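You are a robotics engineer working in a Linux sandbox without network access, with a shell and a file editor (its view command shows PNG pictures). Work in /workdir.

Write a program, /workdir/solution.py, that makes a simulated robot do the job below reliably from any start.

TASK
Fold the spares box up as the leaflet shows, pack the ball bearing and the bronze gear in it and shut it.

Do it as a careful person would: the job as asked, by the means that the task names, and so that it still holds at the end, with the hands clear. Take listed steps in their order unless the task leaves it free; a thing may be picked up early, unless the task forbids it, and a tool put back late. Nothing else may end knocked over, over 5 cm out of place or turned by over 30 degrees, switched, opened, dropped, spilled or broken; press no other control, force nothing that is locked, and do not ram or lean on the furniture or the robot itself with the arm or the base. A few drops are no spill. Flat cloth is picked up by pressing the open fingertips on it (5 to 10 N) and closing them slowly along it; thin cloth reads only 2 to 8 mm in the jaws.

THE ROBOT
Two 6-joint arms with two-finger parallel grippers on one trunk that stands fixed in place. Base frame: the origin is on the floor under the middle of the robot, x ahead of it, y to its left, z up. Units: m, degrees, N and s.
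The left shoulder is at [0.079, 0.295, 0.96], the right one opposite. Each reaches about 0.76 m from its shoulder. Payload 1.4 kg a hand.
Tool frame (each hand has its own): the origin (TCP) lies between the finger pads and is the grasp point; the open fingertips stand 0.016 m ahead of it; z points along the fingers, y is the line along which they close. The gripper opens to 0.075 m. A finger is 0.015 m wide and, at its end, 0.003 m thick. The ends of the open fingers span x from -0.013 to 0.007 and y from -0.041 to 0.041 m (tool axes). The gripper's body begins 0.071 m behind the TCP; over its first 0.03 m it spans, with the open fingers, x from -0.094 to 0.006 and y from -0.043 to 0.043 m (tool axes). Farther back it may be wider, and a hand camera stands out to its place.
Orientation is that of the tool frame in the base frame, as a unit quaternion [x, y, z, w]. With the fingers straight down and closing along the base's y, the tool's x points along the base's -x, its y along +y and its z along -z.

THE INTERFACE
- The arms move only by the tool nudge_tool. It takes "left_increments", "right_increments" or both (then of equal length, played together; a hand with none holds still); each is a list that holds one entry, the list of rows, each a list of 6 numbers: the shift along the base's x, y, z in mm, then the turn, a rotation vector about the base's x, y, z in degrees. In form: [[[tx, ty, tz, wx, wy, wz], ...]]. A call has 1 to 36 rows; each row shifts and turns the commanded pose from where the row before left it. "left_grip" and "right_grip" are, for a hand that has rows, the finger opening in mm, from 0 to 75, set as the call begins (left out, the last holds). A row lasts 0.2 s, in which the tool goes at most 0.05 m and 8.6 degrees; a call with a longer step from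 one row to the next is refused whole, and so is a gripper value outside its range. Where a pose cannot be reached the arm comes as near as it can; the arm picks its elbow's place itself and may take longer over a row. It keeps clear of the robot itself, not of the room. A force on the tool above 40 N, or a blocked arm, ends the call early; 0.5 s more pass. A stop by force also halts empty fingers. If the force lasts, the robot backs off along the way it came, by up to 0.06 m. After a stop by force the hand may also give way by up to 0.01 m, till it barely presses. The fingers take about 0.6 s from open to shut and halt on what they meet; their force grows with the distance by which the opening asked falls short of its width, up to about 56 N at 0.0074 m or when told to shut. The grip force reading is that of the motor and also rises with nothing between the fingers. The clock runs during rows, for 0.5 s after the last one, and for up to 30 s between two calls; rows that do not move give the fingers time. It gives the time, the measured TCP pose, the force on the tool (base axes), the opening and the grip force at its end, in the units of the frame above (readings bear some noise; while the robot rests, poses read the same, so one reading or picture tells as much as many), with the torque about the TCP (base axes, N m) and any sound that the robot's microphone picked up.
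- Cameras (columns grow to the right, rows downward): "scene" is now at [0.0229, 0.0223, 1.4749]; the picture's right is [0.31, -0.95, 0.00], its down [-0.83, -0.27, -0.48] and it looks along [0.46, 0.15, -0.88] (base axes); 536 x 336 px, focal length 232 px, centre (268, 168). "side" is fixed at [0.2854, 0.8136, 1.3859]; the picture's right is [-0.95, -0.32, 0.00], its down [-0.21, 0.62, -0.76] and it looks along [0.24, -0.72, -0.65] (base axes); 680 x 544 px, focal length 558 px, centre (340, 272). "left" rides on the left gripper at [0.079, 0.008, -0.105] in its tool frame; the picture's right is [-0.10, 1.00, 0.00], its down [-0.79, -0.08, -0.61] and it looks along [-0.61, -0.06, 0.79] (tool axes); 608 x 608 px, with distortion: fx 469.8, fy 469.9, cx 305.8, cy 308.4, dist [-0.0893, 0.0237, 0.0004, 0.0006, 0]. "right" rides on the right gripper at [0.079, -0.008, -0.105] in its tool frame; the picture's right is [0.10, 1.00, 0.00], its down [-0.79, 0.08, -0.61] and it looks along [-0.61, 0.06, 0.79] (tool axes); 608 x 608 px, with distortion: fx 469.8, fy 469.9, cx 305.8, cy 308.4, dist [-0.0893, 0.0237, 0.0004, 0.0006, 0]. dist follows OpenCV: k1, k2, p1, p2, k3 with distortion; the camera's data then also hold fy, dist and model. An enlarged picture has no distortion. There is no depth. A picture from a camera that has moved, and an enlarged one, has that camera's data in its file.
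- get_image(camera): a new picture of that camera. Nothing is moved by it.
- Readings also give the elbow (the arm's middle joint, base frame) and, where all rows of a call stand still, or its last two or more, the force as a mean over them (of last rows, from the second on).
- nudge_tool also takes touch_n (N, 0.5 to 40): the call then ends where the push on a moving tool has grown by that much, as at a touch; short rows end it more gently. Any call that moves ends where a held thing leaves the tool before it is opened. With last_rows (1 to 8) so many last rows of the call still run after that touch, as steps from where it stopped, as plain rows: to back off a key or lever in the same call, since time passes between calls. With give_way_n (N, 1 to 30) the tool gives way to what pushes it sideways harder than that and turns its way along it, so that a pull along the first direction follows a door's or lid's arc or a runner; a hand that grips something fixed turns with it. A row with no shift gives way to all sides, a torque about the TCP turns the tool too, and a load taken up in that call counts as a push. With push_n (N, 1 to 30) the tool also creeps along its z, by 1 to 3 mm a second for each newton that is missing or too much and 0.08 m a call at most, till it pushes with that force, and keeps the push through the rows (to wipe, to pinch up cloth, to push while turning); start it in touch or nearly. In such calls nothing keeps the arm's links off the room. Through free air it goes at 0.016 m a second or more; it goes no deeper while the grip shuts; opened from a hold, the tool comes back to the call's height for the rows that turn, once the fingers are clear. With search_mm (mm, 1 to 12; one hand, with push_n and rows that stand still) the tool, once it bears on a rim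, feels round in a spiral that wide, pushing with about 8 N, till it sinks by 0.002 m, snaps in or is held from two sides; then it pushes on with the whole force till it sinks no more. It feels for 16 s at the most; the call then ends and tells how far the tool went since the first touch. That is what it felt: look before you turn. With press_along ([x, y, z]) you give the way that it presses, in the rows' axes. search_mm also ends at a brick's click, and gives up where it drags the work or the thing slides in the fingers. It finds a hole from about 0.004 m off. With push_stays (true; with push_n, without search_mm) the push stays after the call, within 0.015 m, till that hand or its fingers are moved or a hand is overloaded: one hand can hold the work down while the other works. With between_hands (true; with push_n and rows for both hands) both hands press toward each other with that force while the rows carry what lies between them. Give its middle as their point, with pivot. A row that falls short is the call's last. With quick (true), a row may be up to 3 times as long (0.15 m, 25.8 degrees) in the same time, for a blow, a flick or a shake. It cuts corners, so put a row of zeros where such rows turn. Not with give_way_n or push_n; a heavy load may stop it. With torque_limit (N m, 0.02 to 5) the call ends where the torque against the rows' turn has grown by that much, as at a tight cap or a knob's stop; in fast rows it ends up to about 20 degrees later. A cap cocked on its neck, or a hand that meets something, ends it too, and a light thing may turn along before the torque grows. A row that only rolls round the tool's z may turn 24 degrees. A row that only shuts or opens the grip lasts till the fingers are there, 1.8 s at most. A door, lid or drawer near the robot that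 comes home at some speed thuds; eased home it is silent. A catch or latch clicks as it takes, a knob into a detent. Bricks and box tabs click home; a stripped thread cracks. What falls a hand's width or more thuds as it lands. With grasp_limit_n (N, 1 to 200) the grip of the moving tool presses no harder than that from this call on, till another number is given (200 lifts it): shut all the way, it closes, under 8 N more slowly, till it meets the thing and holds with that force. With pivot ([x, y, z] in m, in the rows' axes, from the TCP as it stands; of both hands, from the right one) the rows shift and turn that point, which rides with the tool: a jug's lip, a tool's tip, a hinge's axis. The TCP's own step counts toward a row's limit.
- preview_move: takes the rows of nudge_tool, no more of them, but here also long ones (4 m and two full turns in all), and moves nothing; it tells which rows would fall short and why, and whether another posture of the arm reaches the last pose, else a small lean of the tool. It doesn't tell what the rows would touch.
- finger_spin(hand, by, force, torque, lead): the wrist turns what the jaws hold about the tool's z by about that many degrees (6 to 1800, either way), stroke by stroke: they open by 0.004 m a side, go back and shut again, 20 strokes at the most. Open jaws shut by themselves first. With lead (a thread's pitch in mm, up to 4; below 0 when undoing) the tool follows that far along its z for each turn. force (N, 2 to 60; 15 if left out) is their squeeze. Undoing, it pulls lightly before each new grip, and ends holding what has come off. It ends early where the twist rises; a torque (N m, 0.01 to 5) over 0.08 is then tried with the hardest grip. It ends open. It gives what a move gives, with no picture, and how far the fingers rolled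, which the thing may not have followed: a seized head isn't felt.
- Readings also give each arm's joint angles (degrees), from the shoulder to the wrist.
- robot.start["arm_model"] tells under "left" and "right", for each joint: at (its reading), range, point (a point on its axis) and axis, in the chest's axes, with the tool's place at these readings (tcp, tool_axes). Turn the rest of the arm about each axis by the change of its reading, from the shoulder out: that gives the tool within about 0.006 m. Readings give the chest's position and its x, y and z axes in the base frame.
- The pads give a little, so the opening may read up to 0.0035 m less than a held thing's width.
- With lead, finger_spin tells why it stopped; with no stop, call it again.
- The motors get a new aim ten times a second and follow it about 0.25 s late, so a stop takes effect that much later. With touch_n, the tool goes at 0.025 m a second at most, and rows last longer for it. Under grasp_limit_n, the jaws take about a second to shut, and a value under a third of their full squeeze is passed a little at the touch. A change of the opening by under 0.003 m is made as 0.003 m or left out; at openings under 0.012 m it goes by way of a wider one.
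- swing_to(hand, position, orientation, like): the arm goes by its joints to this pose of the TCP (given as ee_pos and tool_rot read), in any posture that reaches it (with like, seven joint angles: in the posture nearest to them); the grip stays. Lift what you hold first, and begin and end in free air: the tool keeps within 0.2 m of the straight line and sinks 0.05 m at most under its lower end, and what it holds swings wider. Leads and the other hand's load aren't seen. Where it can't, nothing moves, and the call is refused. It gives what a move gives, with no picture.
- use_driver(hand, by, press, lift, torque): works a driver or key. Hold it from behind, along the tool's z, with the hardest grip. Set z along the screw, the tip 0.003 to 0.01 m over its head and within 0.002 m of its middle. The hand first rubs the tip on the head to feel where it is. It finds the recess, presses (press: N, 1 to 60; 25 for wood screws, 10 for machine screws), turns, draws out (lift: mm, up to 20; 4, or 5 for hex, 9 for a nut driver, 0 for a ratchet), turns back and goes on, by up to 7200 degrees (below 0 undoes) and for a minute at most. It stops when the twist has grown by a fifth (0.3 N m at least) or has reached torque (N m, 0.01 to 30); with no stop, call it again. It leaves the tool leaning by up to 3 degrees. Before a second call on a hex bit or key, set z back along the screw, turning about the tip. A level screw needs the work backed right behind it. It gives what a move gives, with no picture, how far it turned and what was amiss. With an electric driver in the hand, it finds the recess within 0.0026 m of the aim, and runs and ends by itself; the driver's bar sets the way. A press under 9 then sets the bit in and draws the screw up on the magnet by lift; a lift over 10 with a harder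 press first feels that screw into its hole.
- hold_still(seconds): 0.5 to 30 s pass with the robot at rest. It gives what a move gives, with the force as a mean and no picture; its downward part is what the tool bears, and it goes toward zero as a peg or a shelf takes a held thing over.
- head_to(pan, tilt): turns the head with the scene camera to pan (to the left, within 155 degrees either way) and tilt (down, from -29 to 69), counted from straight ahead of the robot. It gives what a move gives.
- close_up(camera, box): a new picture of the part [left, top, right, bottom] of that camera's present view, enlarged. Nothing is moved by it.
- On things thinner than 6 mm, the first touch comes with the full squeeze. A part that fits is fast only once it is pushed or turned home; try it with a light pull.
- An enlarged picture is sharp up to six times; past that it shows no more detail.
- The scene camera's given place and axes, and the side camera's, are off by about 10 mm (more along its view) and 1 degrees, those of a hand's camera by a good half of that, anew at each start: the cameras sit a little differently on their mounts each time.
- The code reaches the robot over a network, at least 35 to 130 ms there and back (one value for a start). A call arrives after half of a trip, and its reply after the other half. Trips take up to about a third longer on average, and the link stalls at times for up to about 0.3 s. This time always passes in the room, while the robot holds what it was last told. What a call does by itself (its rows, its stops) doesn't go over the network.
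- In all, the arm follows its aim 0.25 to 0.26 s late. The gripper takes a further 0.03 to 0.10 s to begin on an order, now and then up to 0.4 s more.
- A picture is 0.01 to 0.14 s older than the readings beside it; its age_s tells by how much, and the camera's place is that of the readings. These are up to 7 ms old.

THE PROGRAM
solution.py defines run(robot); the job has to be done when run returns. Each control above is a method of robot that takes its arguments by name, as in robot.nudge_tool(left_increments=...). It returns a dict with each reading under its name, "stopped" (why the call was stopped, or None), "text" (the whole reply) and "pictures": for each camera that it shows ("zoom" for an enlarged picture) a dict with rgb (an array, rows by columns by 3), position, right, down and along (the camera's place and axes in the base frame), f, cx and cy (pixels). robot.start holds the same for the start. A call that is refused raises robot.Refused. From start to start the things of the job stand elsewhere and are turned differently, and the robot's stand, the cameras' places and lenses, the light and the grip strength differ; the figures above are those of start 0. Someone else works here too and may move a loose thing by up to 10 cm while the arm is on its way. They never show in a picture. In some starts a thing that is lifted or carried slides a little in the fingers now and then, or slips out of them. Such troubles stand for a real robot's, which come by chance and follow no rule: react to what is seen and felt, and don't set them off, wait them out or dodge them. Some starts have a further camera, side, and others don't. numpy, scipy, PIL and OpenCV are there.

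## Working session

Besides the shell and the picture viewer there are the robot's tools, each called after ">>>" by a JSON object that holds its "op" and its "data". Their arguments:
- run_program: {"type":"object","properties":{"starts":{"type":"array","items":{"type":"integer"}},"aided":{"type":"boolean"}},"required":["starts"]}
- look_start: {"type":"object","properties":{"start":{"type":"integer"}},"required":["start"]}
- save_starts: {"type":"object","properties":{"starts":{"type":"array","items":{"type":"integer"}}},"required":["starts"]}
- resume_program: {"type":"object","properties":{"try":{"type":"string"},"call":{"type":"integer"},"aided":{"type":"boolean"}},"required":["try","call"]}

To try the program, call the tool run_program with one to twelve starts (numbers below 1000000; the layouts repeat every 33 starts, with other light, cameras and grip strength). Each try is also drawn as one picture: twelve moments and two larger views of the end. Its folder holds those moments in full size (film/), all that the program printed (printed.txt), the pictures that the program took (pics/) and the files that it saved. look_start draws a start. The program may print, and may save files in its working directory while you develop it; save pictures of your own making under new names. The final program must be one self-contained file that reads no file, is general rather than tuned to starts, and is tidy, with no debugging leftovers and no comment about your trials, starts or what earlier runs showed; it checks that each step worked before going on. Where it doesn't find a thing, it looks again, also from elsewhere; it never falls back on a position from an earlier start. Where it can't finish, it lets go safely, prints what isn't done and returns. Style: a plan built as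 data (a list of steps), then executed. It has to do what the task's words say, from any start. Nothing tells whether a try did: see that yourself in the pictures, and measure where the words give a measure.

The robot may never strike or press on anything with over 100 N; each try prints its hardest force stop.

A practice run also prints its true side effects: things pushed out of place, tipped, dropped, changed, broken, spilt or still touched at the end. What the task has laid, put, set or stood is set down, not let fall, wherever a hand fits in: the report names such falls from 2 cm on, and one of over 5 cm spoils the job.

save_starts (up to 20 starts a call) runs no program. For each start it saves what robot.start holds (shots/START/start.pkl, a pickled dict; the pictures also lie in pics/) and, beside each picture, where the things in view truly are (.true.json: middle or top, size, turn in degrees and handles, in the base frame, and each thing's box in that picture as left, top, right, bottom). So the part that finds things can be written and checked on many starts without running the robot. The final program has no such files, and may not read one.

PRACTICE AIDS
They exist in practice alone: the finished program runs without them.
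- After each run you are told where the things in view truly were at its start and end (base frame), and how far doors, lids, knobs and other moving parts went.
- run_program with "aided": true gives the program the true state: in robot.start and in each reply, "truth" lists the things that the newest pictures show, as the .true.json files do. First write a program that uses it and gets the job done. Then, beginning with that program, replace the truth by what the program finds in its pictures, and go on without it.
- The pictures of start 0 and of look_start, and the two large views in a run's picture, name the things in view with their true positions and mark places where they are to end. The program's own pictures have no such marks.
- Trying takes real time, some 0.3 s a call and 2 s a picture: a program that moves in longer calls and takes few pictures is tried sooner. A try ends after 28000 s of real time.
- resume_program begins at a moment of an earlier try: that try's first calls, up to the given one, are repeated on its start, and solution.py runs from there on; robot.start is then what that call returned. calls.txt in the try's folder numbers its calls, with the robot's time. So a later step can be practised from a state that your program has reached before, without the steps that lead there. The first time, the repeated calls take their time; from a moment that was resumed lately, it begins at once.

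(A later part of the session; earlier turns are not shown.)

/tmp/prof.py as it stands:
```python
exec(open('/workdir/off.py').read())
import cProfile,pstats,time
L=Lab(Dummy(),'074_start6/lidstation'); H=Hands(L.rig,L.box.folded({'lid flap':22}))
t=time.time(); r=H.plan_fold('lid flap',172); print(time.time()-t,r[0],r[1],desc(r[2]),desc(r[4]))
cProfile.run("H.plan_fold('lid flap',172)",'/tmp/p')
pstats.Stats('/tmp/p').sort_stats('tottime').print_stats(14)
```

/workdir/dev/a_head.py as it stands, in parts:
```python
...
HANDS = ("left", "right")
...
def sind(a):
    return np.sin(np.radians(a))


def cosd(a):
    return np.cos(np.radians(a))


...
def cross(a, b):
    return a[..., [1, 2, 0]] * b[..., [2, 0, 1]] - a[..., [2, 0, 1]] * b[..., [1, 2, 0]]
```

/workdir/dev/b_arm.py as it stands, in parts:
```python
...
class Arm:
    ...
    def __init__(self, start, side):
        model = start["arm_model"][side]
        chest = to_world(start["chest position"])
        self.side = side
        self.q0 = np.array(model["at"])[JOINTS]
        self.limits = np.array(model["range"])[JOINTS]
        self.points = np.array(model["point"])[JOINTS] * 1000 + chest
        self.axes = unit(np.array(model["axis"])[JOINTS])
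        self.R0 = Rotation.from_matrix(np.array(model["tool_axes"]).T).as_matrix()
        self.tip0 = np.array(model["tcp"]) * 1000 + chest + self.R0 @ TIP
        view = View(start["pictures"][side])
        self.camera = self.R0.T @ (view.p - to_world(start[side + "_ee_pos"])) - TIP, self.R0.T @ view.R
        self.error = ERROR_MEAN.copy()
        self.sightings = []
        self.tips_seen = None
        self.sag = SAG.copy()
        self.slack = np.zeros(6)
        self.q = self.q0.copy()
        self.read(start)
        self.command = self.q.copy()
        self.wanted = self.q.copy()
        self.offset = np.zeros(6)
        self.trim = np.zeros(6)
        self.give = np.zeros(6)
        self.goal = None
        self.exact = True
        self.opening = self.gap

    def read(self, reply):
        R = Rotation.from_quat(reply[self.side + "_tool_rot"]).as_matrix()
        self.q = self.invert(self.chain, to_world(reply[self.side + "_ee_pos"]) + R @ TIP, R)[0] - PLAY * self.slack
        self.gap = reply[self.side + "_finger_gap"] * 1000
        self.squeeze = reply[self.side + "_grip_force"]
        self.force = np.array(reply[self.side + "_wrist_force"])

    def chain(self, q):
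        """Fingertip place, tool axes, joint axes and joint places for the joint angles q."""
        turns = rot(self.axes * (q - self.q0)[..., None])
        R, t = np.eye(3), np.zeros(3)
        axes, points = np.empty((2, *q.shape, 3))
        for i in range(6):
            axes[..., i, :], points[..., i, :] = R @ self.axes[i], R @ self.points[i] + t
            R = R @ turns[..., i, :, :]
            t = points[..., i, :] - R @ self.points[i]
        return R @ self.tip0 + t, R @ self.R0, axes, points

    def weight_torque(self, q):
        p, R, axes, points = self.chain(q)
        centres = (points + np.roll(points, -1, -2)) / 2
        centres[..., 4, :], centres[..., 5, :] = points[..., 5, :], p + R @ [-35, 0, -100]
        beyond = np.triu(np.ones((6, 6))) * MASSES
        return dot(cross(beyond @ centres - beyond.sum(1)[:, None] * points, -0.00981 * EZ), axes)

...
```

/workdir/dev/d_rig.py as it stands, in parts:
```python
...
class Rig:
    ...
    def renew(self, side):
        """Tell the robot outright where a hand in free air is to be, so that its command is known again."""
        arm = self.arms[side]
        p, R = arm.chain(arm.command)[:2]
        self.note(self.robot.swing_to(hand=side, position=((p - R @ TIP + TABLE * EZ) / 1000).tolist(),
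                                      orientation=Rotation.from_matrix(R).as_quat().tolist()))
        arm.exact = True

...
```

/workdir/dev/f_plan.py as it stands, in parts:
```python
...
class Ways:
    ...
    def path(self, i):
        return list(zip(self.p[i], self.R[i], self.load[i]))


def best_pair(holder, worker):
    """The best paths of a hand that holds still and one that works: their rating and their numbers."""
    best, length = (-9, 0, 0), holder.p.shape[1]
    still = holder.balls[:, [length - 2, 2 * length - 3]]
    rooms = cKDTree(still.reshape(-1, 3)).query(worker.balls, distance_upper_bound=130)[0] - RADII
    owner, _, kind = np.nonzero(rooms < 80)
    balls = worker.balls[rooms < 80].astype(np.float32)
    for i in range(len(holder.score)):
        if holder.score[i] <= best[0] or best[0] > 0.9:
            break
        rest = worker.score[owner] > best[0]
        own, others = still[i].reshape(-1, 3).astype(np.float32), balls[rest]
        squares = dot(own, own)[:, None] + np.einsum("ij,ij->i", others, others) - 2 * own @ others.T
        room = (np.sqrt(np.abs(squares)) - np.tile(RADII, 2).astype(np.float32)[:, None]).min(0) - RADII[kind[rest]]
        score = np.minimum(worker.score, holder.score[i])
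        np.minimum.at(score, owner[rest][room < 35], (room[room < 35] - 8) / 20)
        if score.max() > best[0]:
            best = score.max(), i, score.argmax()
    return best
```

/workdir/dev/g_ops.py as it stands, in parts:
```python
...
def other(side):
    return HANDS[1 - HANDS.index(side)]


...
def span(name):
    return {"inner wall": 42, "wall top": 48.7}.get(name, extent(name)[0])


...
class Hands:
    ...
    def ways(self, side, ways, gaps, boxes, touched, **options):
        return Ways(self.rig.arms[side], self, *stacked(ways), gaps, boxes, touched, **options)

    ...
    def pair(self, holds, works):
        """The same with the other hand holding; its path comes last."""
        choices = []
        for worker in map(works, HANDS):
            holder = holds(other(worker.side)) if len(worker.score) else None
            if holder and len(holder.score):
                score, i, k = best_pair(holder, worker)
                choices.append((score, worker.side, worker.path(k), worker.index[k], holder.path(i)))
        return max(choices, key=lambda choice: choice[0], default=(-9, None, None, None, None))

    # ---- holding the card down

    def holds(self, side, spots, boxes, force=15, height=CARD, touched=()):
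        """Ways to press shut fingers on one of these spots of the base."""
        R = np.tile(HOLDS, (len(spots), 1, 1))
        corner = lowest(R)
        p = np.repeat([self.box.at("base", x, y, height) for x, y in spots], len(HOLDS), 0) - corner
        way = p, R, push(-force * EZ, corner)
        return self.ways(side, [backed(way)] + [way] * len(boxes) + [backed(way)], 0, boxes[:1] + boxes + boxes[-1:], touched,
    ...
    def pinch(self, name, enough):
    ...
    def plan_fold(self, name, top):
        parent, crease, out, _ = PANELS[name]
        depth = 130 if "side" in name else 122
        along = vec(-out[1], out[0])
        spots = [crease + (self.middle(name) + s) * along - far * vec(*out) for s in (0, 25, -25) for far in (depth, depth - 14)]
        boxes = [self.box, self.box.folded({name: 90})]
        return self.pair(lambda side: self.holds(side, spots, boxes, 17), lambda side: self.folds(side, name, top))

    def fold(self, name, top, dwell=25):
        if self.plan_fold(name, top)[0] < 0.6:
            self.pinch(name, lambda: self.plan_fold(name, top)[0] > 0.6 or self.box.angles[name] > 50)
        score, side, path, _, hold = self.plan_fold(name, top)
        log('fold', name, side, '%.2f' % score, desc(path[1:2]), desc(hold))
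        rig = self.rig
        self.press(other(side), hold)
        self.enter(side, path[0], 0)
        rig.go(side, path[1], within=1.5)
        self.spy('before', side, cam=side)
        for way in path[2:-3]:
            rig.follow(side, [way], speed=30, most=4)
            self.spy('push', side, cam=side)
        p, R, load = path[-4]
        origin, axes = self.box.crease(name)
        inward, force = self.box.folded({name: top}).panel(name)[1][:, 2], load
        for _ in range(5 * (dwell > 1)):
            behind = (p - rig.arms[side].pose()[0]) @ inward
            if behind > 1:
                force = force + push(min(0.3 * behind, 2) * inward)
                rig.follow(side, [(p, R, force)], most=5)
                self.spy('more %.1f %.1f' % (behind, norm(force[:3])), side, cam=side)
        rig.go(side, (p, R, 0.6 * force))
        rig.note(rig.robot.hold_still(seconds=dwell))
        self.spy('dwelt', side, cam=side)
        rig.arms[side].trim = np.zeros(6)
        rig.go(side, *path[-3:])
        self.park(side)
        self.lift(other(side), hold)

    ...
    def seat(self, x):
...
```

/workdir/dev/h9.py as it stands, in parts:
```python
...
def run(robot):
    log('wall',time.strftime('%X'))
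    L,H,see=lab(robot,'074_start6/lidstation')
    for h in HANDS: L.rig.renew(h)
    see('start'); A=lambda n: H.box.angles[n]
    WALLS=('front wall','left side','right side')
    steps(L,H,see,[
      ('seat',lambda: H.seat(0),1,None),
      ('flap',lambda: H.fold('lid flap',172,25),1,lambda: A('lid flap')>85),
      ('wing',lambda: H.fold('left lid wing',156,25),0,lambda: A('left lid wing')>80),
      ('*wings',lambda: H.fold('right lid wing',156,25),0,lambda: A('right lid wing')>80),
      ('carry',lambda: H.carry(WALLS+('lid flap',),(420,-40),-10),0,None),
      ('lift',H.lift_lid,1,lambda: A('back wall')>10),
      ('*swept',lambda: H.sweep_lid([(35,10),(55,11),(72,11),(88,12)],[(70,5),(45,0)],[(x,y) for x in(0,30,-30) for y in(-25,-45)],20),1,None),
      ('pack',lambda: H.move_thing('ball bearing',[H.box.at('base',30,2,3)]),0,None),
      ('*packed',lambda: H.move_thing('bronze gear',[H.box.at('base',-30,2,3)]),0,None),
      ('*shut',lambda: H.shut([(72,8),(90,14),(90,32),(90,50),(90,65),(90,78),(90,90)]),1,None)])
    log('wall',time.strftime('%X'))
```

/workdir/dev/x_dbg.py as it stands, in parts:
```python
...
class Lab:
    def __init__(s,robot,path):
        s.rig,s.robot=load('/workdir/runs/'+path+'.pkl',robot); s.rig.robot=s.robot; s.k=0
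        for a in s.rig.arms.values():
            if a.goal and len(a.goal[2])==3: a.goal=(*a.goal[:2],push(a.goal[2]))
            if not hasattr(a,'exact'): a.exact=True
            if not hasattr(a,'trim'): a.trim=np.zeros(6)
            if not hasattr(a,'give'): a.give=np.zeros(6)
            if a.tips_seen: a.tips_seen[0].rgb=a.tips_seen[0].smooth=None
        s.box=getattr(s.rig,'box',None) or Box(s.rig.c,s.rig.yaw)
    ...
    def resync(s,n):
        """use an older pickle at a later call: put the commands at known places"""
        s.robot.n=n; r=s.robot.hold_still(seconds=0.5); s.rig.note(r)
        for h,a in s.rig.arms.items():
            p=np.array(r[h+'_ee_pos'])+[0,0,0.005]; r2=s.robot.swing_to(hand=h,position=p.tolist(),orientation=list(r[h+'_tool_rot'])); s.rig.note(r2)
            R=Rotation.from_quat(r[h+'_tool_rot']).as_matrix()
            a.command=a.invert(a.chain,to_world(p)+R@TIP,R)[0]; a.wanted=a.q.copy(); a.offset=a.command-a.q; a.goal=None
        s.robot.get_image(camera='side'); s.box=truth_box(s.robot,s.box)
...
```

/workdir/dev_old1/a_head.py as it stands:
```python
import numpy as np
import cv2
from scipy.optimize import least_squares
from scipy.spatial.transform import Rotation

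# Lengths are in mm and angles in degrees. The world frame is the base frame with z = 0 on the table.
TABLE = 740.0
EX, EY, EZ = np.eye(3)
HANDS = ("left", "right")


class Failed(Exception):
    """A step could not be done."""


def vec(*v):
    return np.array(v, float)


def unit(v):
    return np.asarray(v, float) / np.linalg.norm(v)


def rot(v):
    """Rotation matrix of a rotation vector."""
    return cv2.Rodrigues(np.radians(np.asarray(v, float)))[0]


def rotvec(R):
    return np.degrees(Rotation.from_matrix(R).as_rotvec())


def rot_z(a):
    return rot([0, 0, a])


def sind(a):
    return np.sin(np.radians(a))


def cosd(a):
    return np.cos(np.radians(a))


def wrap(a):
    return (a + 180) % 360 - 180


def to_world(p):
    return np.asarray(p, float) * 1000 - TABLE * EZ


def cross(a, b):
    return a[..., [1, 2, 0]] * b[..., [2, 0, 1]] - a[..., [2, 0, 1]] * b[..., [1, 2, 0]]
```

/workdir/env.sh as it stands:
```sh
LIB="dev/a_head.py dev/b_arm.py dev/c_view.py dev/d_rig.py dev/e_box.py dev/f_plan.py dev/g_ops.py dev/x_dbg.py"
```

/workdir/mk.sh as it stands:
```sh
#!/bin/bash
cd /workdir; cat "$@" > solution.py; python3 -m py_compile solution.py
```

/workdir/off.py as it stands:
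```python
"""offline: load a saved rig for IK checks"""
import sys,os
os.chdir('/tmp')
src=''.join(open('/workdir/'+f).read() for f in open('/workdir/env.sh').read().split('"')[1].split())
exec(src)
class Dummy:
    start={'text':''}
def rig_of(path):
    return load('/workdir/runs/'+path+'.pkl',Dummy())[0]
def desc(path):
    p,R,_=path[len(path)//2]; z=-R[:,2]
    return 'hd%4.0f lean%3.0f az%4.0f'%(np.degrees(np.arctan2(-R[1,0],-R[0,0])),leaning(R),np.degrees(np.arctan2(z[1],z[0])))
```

```bash
cd /workdir; python3 - <<'E'
s=open('dev/f_plan.py').read()
s=s.replace('''    for i in range(len(holder.score)):
        if holder.score[i] <= best[0] or best[0] > 0.9:
            break
''','''    for n, i in enumerate(np.argsort(np.arange(len(holder.score)) % 7, kind="stable")):
        if best[0] > 0.9 or n > 60:
            break
        if holder.score[i] <= best[0]:
            continue
''')
open('dev/f_plan.py','w').write(s)
s=open('dev/g_ops.py').read()
a=s.index('        choices = []\n        for worker in map(works'); b=s.index('    # ---- holding the card down')
s=s[:a]+'''        best = -9, None, None, None, None
        for worker in sorted(map(works, HANDS), key=lambda ways: -ways.score[:40].sum()):
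            if best[0] < 0.9 and len(worker.score) and worker.score[0] > best[0]:
                holder = holds(other(worker.side))
                score, i, k = best_pair(holder, worker) if len(holder.score) else (-9, 0, 0)
                if score > best[0]:
                    best = score, worker.side, worker.path(k), worker.index[k], holder.path(i)
        return best

'''+s[b:]
s=s.replace('''        if self.plan_fold(name, top)[0] < 0.6:
            self.pinch(name, lambda: self.plan_fold(name, top)[0] > 0.6 or self.box.angles[name] > 50)
''','''        def raised():
            return span(name) * sind(min(self.box.angles[name], 90)) > 10.5

        if not raised():
            self.pinch(name, raised)
''')
open('dev/g_ops.py','w').write(s)
s=open('dev/b_arm.py').read()
a=s.index('        turns = rot(self.axes'); b=s.index('    def weight_torque')
s=s[:a]+'''        change = np.radians(q - self.q0)[..., None, None]
        turns = np.eye(3) + np.sin(change) * self.spins + (1 - np.cos(change)) * (self.spins @ self.spins)
        R, point = turns[..., 0, :, :], self.points[0]
        axes, points = np.empty((2, *q.shape, 3))
        for i, link in enumerate(np.diff(np.r_[self.points, [self.tip0]], axis=0)):
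            if i:
                R = R @ turns[..., i, :, :]
            axes[..., i, :], points[..., i, :] = (R.reshape(-1, 3) @ self.axes[i]).reshape(R.shape[:-1]), point
            point = point + (R.reshape(-1, 3) @ link).reshape(R.shape[:-1])
        return point, (R.reshape(-1, 3) @ self.R0).reshape(R.shape), axes, points

'''+s[b:]
s=s.replace('''        self.R0 = Rot''','''        self.spins = cross(np.eye(3), self.axes[:, None])
        self.R0 = Rot''')
open('dev/b_arm.py','w').write(s)
s=open('dev/x_dbg.py').read()
s=s.replace("            if not hasattr(a,'exact')","            a.spins=cross(np.eye(3), a.axes[:, None])\n            if not hasattr(a,'exact')")
open('dev/x_dbg.py','w').write(s)
E
cat >> /tmp/prof.py <<'E'
a=L.rig.arms['left']; print(a.chain(a.q0+10)[0], rot(a.axes[0]*30)-(np.eye(3)+sind(30)*a.spins[0]+(1-cosd(30))*a.spins[0]@a.spins[0]))
E
python3 /tmp/prof.py | tail -28; time python3 /tmp/o1.py
```

```text
1.0606117248535156 1.0225000000000004 left hd  42 lean 24 az  90 hd -60 lean  0 az-180
Thu Dec 24 10:04:15 2026    /tmp/p

         86331 function calls (84893 primitive calls) in 0.940 seconds

   Ordered by: internal time
   List reduced from 201 to 14 due to restriction <14>

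   ncalls  tottime  percall  cumtime  percall filename:lineno(function)
      188    0.273    0.001    0.286    0.002 <string>:152(chain)
     2423    0.121    0.000    0.121    0.000 {method 'reduce' of 'numpy.ufunc' objects}
        1    0.121    0.121    0.123    0.123 <string>:817(best_pair)
       22    0.097    0.004    0.238    0.011 <string>:955(pushing)
       88    0.046    0.001    0.046    0.001 <string>:970(leads)
      100    0.036    0.000    0.045    0.000 <string>:744(hand_distances)
       88    0.026    0.000    0.245    0.003 <string>:172(true_chain)
       67    0.025    0.000    0.148    0.002 <string>:799(clearance)
     2340    0.015    0.000    0.017    0.000 <string>:52(rot)
        1    0.012    0.012    0.025    0.025 <string>:737(lowest)
      358    0.011    0.000    0.011    0.000 <string>:82(cross)
       88    0.011    0.000    0.121    0.001 <string>:165(weight_torque)
 2208/772    0.011    0.000    0.038    0.000 <string>:654(frame)
       70    0.010    0.000    0.016    0.000 <string>:228(balls)


[224.1 151.6 138.9] [[ 0.  0.  0.]
 [ 0.  0. -0.]
 [-0.  0.  0.]]
[np.float64(0.5945495850841205), np.float64(0.9868398610901016), -9]
[np.float64(0.5748406595985095), np.float64(1.1190191429479976), -9, np.float64(1.1226503321134065)]
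-- (420, -20) 0
 lift 0.96 left hd  -8 lean 34 az-160 hd  -0 lean 12 az -90
 sweep 1.07 left hd  45 lean 12 az 120 hd  -0 lean 12 az -90
pack 30 1.18 right hd  -0 lean 10 az-180 
pack -30 1.32 right hd -15 lean  0 az-180 
 shut 1.02 left hd   2 lean 24 az 120 hd -42 lean 24 az -90
-- (420, -60) -15
 lift 0.89 left hd -23 lean 34 az-175 hd  -0 lean  0 az-180
 sweep 1.07 left hd  60 lean 12 az 150 hd -15 lean 12 az-120
pack 30 1.18 right hd -15 lean 10 az 165 
pack -30 1.33 right hd -30 lean  0 az-180 
 shut 1.02 left hd -12 lean 24 az 120 hd -58 lean 24 az-120
-- (440, -60) 15
 lift -0.30 left hd   7 lean 34 az-145 hd  44 lean 12 az -90
 sweep 1.07 left hd  45 lean 12 az 120 hd  14 lean 12 az-120
pack 30 1.18 right hd  15 lean 10 az-165 
pack -30 1.33 right hd  -0 lean  0 az-180 
 shut 1.02 left hd  30 lean 24 az 120 hd -42 lean 24 az -90
real	0m10.313s
user	0m10.638s
sys	0m0.111s
```

```bash
cd /workdir; grep -n "" runs/075_start6/log.txt | tail -40 | cut -c1-260; sed -n 990,1002p runs/075_start6/calls.txt | cut -c1-150
cat > /tmp/t.py <<'E'
exec(open('/workdir/off.py').read())
L=Lab(Dummy(),'074_start6/lidstation'); a=L.rig.arms['left']
def old(self,q):
        turns = rot(self.axes * (q - self.q0)[..., None])
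        R, t = np.eye(3), np.zeros(3)
        axes, points = np.empty((2, *q.shape, 3))
        for i in range(6):
            axes[..., i, :], points[..., i, :] = R @ self.axes[i], R @ self.points[i] + t
            R = R @ turns[..., i, :, :]
            t = points[..., i, :] - R @ self.points[i]
        return R @ self.tip0 + t, R @ self.R0, axes, points
q=np.random.randn(4,5,6)*30
print([np.abs(x-y).max() for x,y in zip(old(a,q),a.chain(q))],[np.abs(x-y).max() for x,y in zip(old(a,q[0,0]),a.chain(q[0,0]))])
E
python3 /tmp/t.py
```

```text
14:left_joint angles: [-6.6, -18.0, 0.0, 126.6, 53.5, 90.5, -9.5]
15:left_elbow: [-0.0008, 0.2932, 1.2111]
16:right_ee_pos: [0.5276, -0.2268, 0.7989]
17:right_tool_rot: [-0.375, 0.925, -0.018, 0.057]
18:right_wrist_force: [-1.6, 0.2, 23.8]
19:right_mean force: [-2.04, 0.02, 22.81]
20:right_ft_torque: [-0.08, 0.0, 0.05]
21:right_finger_gap: 0.0
22:right_grip_force: 43.0
23:right_joint angles: [12.1, 55.7, 0.0, 63.7, 53.9, 90.9, -32.1]
24:right_elbow: [0.293, -0.2502, 1.109]
25:chest position: [-0.0003, 0.0004, 0.96]
26:chest axes: [[1.0, 0.0, 0.0004], [0.0, 1.0, -0.0002], [-0.0004, 0.0002, 1.0]]
27:head pan, tilt: [-1.7, 59.0]
28:918 2086 w273 seat box [493, -164, 2] 30.0 RS 90? LS 90 RBE 96? LBE 93 RFE 90 LFE 90 FW 89 TOP 93 IW 86
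29:pinch lid flap right 52 0.82 hd  31 lean  9 az-179
30:   edge -0.1 g36.9 S2 | g31.5 S6 | 2: g31.5 S6>12 | 13: g27.4 S0>0
31:936 2114 w314 stroke box [494, -165, 1] 30.0 RS 90 LS 90 RBE 96 LBE 93 RFE 90? LFE 90? FW 89? TOP 93? IW 86
32:   edge -1.1 g36.5 S3 | g35.0 S7 | 2: g34.6 S6>9 | 13: g32.3 S9>9 | 28: g32.3 S9>9 | 52: g32.3 S8>8
33:952 2138 w354 stroke box [494, -166, 1] 30.0 RS 90 LS 90 RBE 96 LBE 93 RFE 90? LFE 90? FW 89? TOP 93? IW 86 FLAP 22
34:fold lid flap left 1.18 hd  15 lean 12 az 120 hd -30 lean  0 az-180
35:964 2176.2 h01 before L p[-10.3 309.8   2.5] e[-0.5  1.   0.6] F[-3.5  3.4  4.8] g0.0 box [494, -166, 2] 30.0 RS 90 LS 90 RBE 96 LBE 93 RFE 90? LFE 90 FW 89? TOP 93 IW 86 FLAP 22
36:967 2178.1 h02 push L p[ -7.8 299.3  10.9] e[2.  1.  0.4] F[-2.8  5.3  0.1] g0.0 box [494, -166, 2] 30.0 RS 90 LS 90 RBE 96 LBE 93 RFE 90? LFE 90 FW 89? TOP 93 IW 86 FLAP 32
37:970 2179.8 h03 push L p[ -7.2 279.3  26.9] e[  2.6 -10.9   8.4] F[-2.1  3.5  1.3] g0.0 box [494, -166, 2] 30.0 RS 90 LS 90 RBE 96 LBE 93 RFE 90? LFE 90 FW 89? TOP 93 IW 86 FLAP 75
38:973 2181.5 h04 push L p[ -8.1 266.6  25.5] e[  2.2 -13.5   2.5] F[-3.7  5.   0.7] g0.0 box [494, -166, 2] 30.0 RS 90 LS 90 RBE 96 LBE 93 RFE 90? LFE 90 FW 89? TOP 93 IW 86 FLAP 95
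39:976 2183.2 h05 push L p[ -8.1 264.9  24.8] e[ 1.  -3.6  0.1] F[-2.9  4.9  1.7] g0.0 box [494, -166, 2] 30.0 RS 90 LS 90 RBE 96 LBE 93 RFE 90? LFE 90 FW 89? TOP 93 IW 86 FLAP 98
40:979 2184.9 h06 push L p[ -7.9 261.5  22.9] e[-2.1  2.9 -2.3] F[-4.   5.   2.8] g0.0 box [494, -166, 2] 30.0 RS 90 LS 90 RBE 96 LBE 93 RFE 90? LFE 90 FW 89? TOP 93 IW 86 FLAP 108
41:982 2186.6 h07 push L p[ -6.9 258.6  16.9] e[-2.9  8.7 -5.1] F[-3.4  3.7  4.6] g0.0 box [494, -166, 2] 30.0 RS 90 LS 90 RBE 96 LBE 93 RFE 90? LFE 90 FW 89? TOP 93 IW 86 FLAP 124
42:985 2188.3 h08 push L p[ -6.6 254.   11.8] e[-4.8 11.  -3.5] F[-3.4  2.7  4.5] g0.0 box [494, -166, 2] 30.0 RS 90 LS 90 RBE 96 LBE 93 RFE 90? LFE 90 FW 89? TOP 93 IW 86 FLAP 150
43:988 2190.0 h09 push L p[ -5.4 252.3   5.5] e[-6.2 12.9 -1.4] F[-5.6  3.7 10.7] g0.0 box [494, -166, 2] 30.0 RS 90 LS 90 RBE 96 LBE 93 RFE 90? LFE 90 FW 89? TOP 93 IW 86 FLAP 172
44:992 2217.1 h10 dwelt L p[  0.6 242.8   7.5] e[-0.3  3.3  0.6] F[-2.5  0.8  4. ] g0.0 box [495, -166, 2] 30.0 RS 90 LS 90 RBE 96 LBE 93 RFE 90? LFE 90 FW 89? TOP 93 IW 86 FLAP 172
45:998 2230 w532 flap box [495, -166, 2] 30.0 RS 90? LS 90 RBE 96 LBE 93 RFE 90 LFE 90 FW 89 TOP 93 IW 86 FLAP 104
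46:pinch left lid wing left 52 0.89 hd -61 lean  9 az 147
47:   edge -0.3 g39.5 S6 | g39.5 S6 | 2: g39.5 S7>13 | 13: g37.6 S11>11 | 28: g36.9 S6>6 | 52: g35.0 S0>0
48:1014 2257 w574 stroke box [494, -166, 2] 30.0 RS 90 LS 90 RBE 96 LBE 93 RFE 90? LFE 90 FW 89? TOP 93 IW 86 FLAP 104 LW 10
49:fold left lid wing right 0.61 hd 141 lean 36 az -90 hd -15 lean  0 az-180
50:1037 2339 w701 wing box [494, -166, 2] 30.0 RS 90? LS 90 RBE 96 LBE 93 RFE 90 LFE 90 FW 89 TOP 93 IW 86 FLAP 104 LW 10
51:fold left lid wing right 0.61 hd 141 lean 36 az -90 hd  -0 lean  0 az-180
52:1058 2418 w825 wing box [494, -166, 2] 30.0 RS 90? LS 90 RBE 96 LBE 93 RFE 90 LFE 90 FW 89 TOP 93 IW 86 FLAP 104 LW 10
53:wall 09:55:00
990 2217.1 s hold_still
991 2217.1 s get_image
992 2217.2 s get_image
993 2219.4 s nudge_tool
994 2222.8 s nudge_tool
995 2225.7 s nudge_tool
996 2229.5 s nudge_tool
997 2229.6 s close_up
998 2229.6 s get_image
999 2233.9 s nudge_tool
1000 2235.7 s nudge_tool
1001 2237.8 s nudge_tool
1002 2239.2 s nudge_tool
[np.float64(3.410605131648481e-13), np.float64(9.992007221626409e-16), np.float64(6.661338147750939e-16), np.float64(3.410605131648481e-13)] [np.float64(1.4210854715202004e-13), np.float64(3.3306690738754696e-16), np.float64(2.498001805406602e-16), np.float64(1.7053025658242404e-13)]
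```

```bash
cd /workdir; . ./env.sh; python3 - <<'E'
s=open('dev/h9.py').read()
s=s.replace("""    for h in HANDS: L.rig.renew(h)
""","""    L.resync(998); H.box=L.box
""").replace("""      ('seat',lambda: H.seat(0),1,None),
      ('flap',lambda: H.fold('lid flap',172,25),1,lambda: A('lid flap')>85),
""","")
open('dev/h11.py','w').write(s)
E
./mk.sh $LIB dev/h11.py; cat dev/h11.py | tail -18
```

```text
        else: return
        if tag[0]=='*': L.save(tag[1:]); L.look('p')
def run(robot):
    log('wall',time.strftime('%X'))
    L,H,see=lab(robot,'074_start6/lidstation')
    L.resync(998); H.box=L.box
    see('start'); A=lambda n: H.box.angles[n]
    WALLS=('front wall','left side','right side')
    steps(L,H,see,[
      ('wing',lambda: H.fold('left lid wing',156,25),0,lambda: A('left lid wing')>80),
      ('*wings',lambda: H.fold('right lid wing',156,25),0,lambda: A('right lid wing')>80),
      ('carry',lambda: H.carry(WALLS+('lid flap',),(420,-40),-10),0,None),
      ('lift',H.lift_lid,1,lambda: A('back wall')>10),
      ('*swept',lambda: H.sweep_lid([(35,10),(55,11),(72,11),(88,12)],[(70,5),(45,0)],[(x,y) for x in(0,30,-30) for y in(-25,-45)],20),1,None),
      ('pack',lambda: H.move_thing('ball bearing',[H.box.at('base',30,2,3)]),0,None),
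      ('*packed',lambda: H.move_thing('bronze gear',[H.box.at('base',-30,2,3)]),0,None),
      ('*shut',lambda: H.shut([(72,8),(90,14),(90,32),(90,50),(90,65),(90,78),(90,90)]),1,None)])
    log('wall',time.strftime('%X'))
```

>>> {"op": "resume_program", "data": {"try": "075_start6", "call": 998, "aided": true}}

```text
start 6: the program ran to its end; ended at 2855 s after 297 calls; force stops 0; side effects: none; picture: runs/077_start6/film.png
truly, at the start (base frame, m): spares box middle [0.448, 0.044, 0.741], turned -16.0 degrees; ball bearing middle [0.58, -0.178, 0.749], turned -97.0 degrees; spares box inside top [0.449, 0.046, 0.743], turned -16.0 degrees; bronze gear middle [0.361, -0.182, 0.748], turned 30.0 degrees; spares box left side middle [0.353, 0.072, 0.741], turned to 0.0 degrees (shut 90.0, open 0.0); spares box left back ear middle [0.382, 0.167, 0.741], turned to 0.0 degrees (shut 90.0, open 0.0); spares box inner wall middle [0.406, -0.101, 0.741], turned to 0.0 degrees (shut 90.0, open 0.0); spares box left front ear middle [0.325, -0.026, 0.741], turned to -0.0 degrees (shut 90.0, open 0.0); spares box wall top middle [0.413, -0.076, 0.741], turned to -0.0 degrees (shut 90.0, open 0.0); spares box front wall middle [0.42, -0.051, 0.741], turned to -0.0 degrees (shut 90.0, open 0.0); spares box back wall middle [0.477, 0.139, 0.741], turned to -0.0 degrees (shut 90.0, open 0.0); spares box left lid wing middle [0.419, 0.257, 0.741], turned to 0.0 degrees (shut 90.0, open 0.0); spares box right front ear middle [0.515, -0.082, 0.741], turned to -0.0 degrees (shut 90.0, open 0.0); spares box lid middle [0.503, 0.229, 0.741], turned to 0.0 degrees (shut 90.0, open 0.0); spares box right side middle [0.544, 0.016, 0.741], turned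 to 0.0 degrees (shut 90.0, open 0.0); spares box right back ear middle [0.571, 0.111, 0.741], turned to 0.0 degrees (shut 90.0, open 0.0)
truly, at the end (base frame, m): spares box middle [0.424, -0.042, 0.741], turned -11.0 degrees; ball bearing middle [0.46, -0.046, 0.752], turned -96.0 degrees; spares box inside top [0.424, -0.041, 0.743], turned -11.0 degrees; bronze gear middle [0.4, -0.034, 0.751], turned 31.0 degrees; spares box lid flap middle [0.467, 0.184, 0.84], turned to 97.1 degrees (shut 90.0, open 0.0); spares box left lid wing middle [0.386, 0.143, 0.803], turned to 90.9 degrees (shut 90.0, open 0.0); spares box wall top middle [0.411, -0.115, 0.786], turned to 92.5 degrees (shut 90.0, open 0.0); spares box front wall middle [0.41, -0.118, 0.764], turned to 89.4 degrees (shut 90.0, open 0.0); spares box lid middle [0.458, 0.136, 0.787], turned to 22.2 degrees (shut 90.0, open 0.0); spares box inner wall middle [0.411, -0.111, 0.764], turned to 86.6 degrees (shut 90.0, open 0.0); priming bung middle [0.33, 0.605, 0.756], turned -90.0 degrees; spares box right lid wing middle [0.527, 0.116, 0.803], turned to 90.7 degrees (shut 90.0, open 0.0); spares box left side middle [0.349, -0.028, 0.764], turned to 89.4 degrees (shut 90.0, open 0.0); spares box left back ear middle [0.387, 0.038, 0.764], turned to 92.9 degrees (shut 90.0, open 0.0); spares box back wall middle [0.442, 0.055, 0.745], turned to 10.0 degrees (shut 90.0, open 0.0); black thumb nut middle [0.395, 0.635, 0.747], turned -90.0 degrees
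truly, parts that move: spares box left side turns from 90 (shut) to 0 (open) degrees: 0 at the start, 0 to 89.6 on the way, 89.4 at the end; spares box left back ear turns from 90 (shut) to 0 (open) degrees: 0 at the start, 0 to 93.4 on the way, 92.9 at the end; spares box inner wall turns from 90 (shut) to 0 (open) degrees: 0 at the start, 0 to 101.7 on the way, 86.6 at the end; spares box left front ear turns from 90 (shut) to 0 (open) degrees: -0 at the start, -0 to -0 on the way, -0 at the end; spares box wall top turns from 90 (shut) to 0 (open) degrees: -0 at the start, -0 to 93.2 on the way, 92.5 at the end; spares box front wall turns from 90 (shut) to 0 (open) degrees: -0 at the start, -0 to 89.6 on the way, 89.4 at the end; spares box back wall turns from 90 (shut) to 0 (open) degrees: -0 at the start, -0.1 to 41.8 on the way, 10 at the end; spares box left lid wing turns from 90 (shut) to 0 (open) degrees: 0 at the start, 0 to 153.4 on the way, 90.9 at the end
```

```bash
cd /workdir; cut -c1-330 runs/077_start6/log.txt | sed 's/RS 9[0-9]?* LS [89][0-9]?* RBE [0-9]*?* LBE [0-9]*?* RFE [0-9]*?* LFE [0-9]*?* FW [0-9]*?* TOP [0-9]*?* IW [0-9]*?*//'; ls runs/077_start6
```

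```text
wall 10:09:23
1004 2232 w243 start box [495, -166, 2] 30.0  FLAP 104
pinch left lid wing left 52 0.89 hd -61 lean  9 az 147
   edge -0.8 g39.5 S5 | g39.5 S5 | 2: g39.5 S4>12 | 13: g37.2 S10>10 | 28: g36.5 S6>6 | 52: g34.6 S0>0
1021 2261 w285 stroke box [494, -166, 2] 30.0  FLAP 104 LW 14
   edge -0.6 g39.1 S4 | g39.1 S4 | 2: g39.1 S4>12 | 13: g36.5 S9>9 | 28: g35.7 S3>6 | 52: g30.8 S10>10
1037 2284 w324 stroke box [494, -167, 2] 30.0  FLAP 104 LW 33
fold left lid wing right 1.02 hd -58 lean 24 az-120 hd -15 lean  0 az-180
1062 2363 w446 wing box [495, -166, 2] 30.0  FLAP 104 LW 57
fold left lid wing right 1.02 hd -58 lean 24 az -90 hd -45 lean 12 az 120
1086 2434 w556 wing box [495, -166, 2] 30.0  FLAP 104 LW 91
pinch right lid wing left 52 0.94 hd -60 lean  6 az  74
   edge -1.2 g38.8 S3 | g33.4 S5 | 2: g33.4 S5>16 | 13: g31.9 S15>15 | 28: g31.9 S15>15 | 52: g28.9 S0>0
1104 2464 w601 stroke box [495, -167, 2] 30.0  FLAP 103 RW 18 LW 91
fold right lid wing left 1.02 hd  -0 lean 24 az  90 hd -45 lean 12 az -60
1134 2547 w721 *wings box [495, -167, 2] 30.0  FLAP 103 RW 91 LW 91
== saved wings at call 1134
1135 2546.6 h00 p box [495, -167, 2] 30.0  FLAP 103 RW 91 LW 91
carry right 1.12
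1150 2573 w758 carry box [424, -43, 1] -10.0  FLAP 103 RW 91 LW 91
lift lid left 0.89 hd -18 lean 34 az-170 hd -15 lean  0 az-180
1158 2591.4 h01 top box [424, -43, 1] -10.0  BW 38 LID 13 FLAP 82 RW 91 LW 91
1166 2607 w818 lift box [424, -43, 1] -10.0  BW 9 LID -1 FLAP 101 RW 91 LW 91
lift lid left 1.00 hd -16 lean 33 az-175 hd -15 lean  0 az-180
1177 2628.4 h02 top box [424, -42, 1] -10.0  BW 42 LID 11 FLAP 77 RW 91 LW 91
1185 2644 w886 lift box [424, -42, 1] -10.0  BW 11 LID -1 FLAP 97 RW 91 LW 91
sweep lid left 1.07 hd  31 lean 12 az 150 hd -15 lean 12 az-120
1192 2660.6 h03 push L p[ 10.5 231.  113.6] e[6.5 7.6 5.2] F[ 1.   3.7 -0.2] g0.0 box [424, -42, 1] -11.0  BW 31? LID 7 FLAP 97 RW 91 LW 91
1194 2662.8 h04 push L p[ 10.5 174.4 158.1] e[6.5 4.7 8.7] F[0.6 2.4 2.4] g0.0 box [424, -42, 1] -11.0  BW 35 LID 32 FLAP 97 RW 91 LW 91
1196 2664.8 h05 push L p[  8.5 111.7 168.5] e[ 4.5 -5.5  1.4] F[-3.3  2.6 -0.5] g0.0 box [424, -42, 1] -11.0  BW 32 LID 62 FLAP 97 RW 91 LW 91
1198 2666.8 h06 push L p[  0.6  58.5 166.3] e[-3.1 -5.6 -3.3] F[-2.   1.6 -0.8] g0.0 box [424, -42, 1] -11.0  BW 10 LID 21 FLAP 97? RW 91 LW 91
1205 2701 w977 *swept box [424, -42, 1] -11.0  BW 10 LID 21 FLAP 97 RW 91 LW 91
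== saved swept at call 1205
1206 2701.2 h07 p box [424, -42, 1] -11.0  BW 10 LID 21 FLAP 97 RW 91 LW 91
take ball bearing right 1.18 hd -15 lean 10 az 165 hd -15 lean 10 az 165
1230 2740 w1033 pack box [425, -42, 1] -11.0  BW 10 LID 21 FLAP 97 RW 91 LW 91
take bronze gear right 1.33 hd -15 lean  0 az-180 hd -15 lean  0 az-180
1253 2776 w1090 *packed box [424, -42, 1] -11.0  BW 10 LID 21 FLAP 97 RW 91 LW 91
== saved packed at call 1253
1254 2775.9 h08 p box [424, -42, 1] -11.0  BW 10 LID 21 FLAP 97 RW 91 LW 91
shut left 1.02 hd -42 lean 24 az  90 hd -58 lean 24 az-120
1267 2801.6 h09 push L p[ -4.4 121.5 169. ] e[ 3.3 -2.7  1.6] F[-2.3  2.3 -1.1] g0.0 box [424, -43, 1] -11.0  BW 32 LID 55 FLAP 97 RW 91 LW 91
1269 2804.2 h10 push L p[ -5.7  47.4 170.1] e[-0.4 -3.8 -0.7] F[-3.9  1.7 -0.8] g0.0 box [424, -43, 1] -11.0  BW 10 LID 22 FLAP 97? RW 91 LW 91
1271 2806.3 h11 push L p[ -5.9  12.1 155.2] e[-2.2 -0.4 -2. ] F[-3.5  2.3 -0.9] g0.0 box [424, -43, 1] -11.0  BW 10 LID 22 FLAP 97? RW 91 LW 91
1273 2808.3 h12 push L p[ -1.3 -19.5 129.8] e[ 0.5  0.6 -1.4] F[-2.4  2.2 -0.1] g0.0 box [424, -43, 1] -11.0  BW 10 LID 22 FLAP 97? RW 91 LW 91
1275 2810.1 h13 push L p[  2.  -38.5 101.2] e[ 0.   0.8 -1.4] F[-2.6  3.6 -0.1] g0.0 box [424, -43, 1] -11.0  BW 10 LID 22 FLAP 97? RW 91 LW 91
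1277 2812.0 h14 push L p[  2.1 -45.9  74.5] e[-1.8  2.6 -1.6] F[-0.7  0.6  0.4] g0.0 box [424, -43, 1] -11.0  BW 10 LID 22 FLAP 97? RW 91 LW 91
1279 2814.0 h15 push L p[  3.9 -49.   47.1] e[-0.2  2.5 -3.5] F[-0.5  1.8  0.1] g0.0 box [424, -43, 1] -11.0  BW 10 LID 22 FLAP 97? RW 91 LW 91
1281 2815.6 h16 press L p[ -2.6 -42.5  28.5] e[ -6.7   9.  -22. ] F[-0.4  0.4  2.1] g0.0 box [424, -43, 1] -11.0  BW 10 LID 22 FLAP 97? RW 91 LW 91
1283 2817.2 h17 press L p[-11.7 -33.4   8. ] e[-15.8  18.1 -42.6] F[-0.9  1.2  1.5] g0.0 box [424, -43, 1] -11.0  BW 10 LID 22 FLAP 97 RW 91 LW 91
1285 2818.9 h18 press L p[-13.7 -32.8   5. ] e[-17.8  18.7 -45.6] F[ 1.2 -0.2  6.1] g0.0 box [424, -43, 1] -11.0  BW 10 LID 22 FLAP 97? RW 91 LW 91
1288 2842.1 h19 eased L p[  5.3 -52.3  55.6] e[ 1.3 -0.8 -0.9] F[-0.3  0.7 -1.7] g0.0 box [424, -42, 1] -11.0 RS 89 LS 90 RBE 96 LBE 93 RFE 90 LFE 90? FW 89 TOP 92 IW 87 BW 10 LID 22 FLAP 97? RW 91 LW 91
1294 2855 w1256 *shut box [424, -42, 1] -11.0 RS 89 LS 89 RBE 96? LBE 93 RFE 90? LFE 90? FW 89 TOP 92 IW 87 BW 10 LID 22 FLAP 97 RW 91 LW 91
== saved shut at call 1294
1295 2855.0 h20 p box [424, -42, 1] -11.0 RS 89 LS 89 RBE 96? LBE 93 RFE 90? LFE 90? FW 89 TOP 92 IW 87 BW 10 LID 22 FLAP 97 RW 91 LW 91
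wall 10:26:24
calls.txt
film
film.png
h00.png
h01.png
h02.png
h03.png
h04.png
h05.png
h06.png
h07.png
h08.png
h09.png
h10.png
h11.png
h12.png
h13.png
h14.png
h15.png
h16.png
h17.png
h18.png
h19.png
h20.png
log.txt
packed.pkl
pics
printed.txt
s1002.pkl
s1002.png
s1019.pkl
s1019.png
s1035.pkl
s1035.png
s1060.pkl
s1060.png
s1084.pkl
s1084.png
s1102.pkl
s1102.png
s1132.pkl
s1132.png
s1148.pkl
s1148.png
s1164.pkl
s1164.png
s1183.pkl
s1183.png
s1203.pkl
s1203.png
s1228.pkl
s1228.png
s1251.pkl
s1251.png
s1292.pkl
s1292.png
shut.pkl
solution.py
swept.pkl
wings.pkl
```

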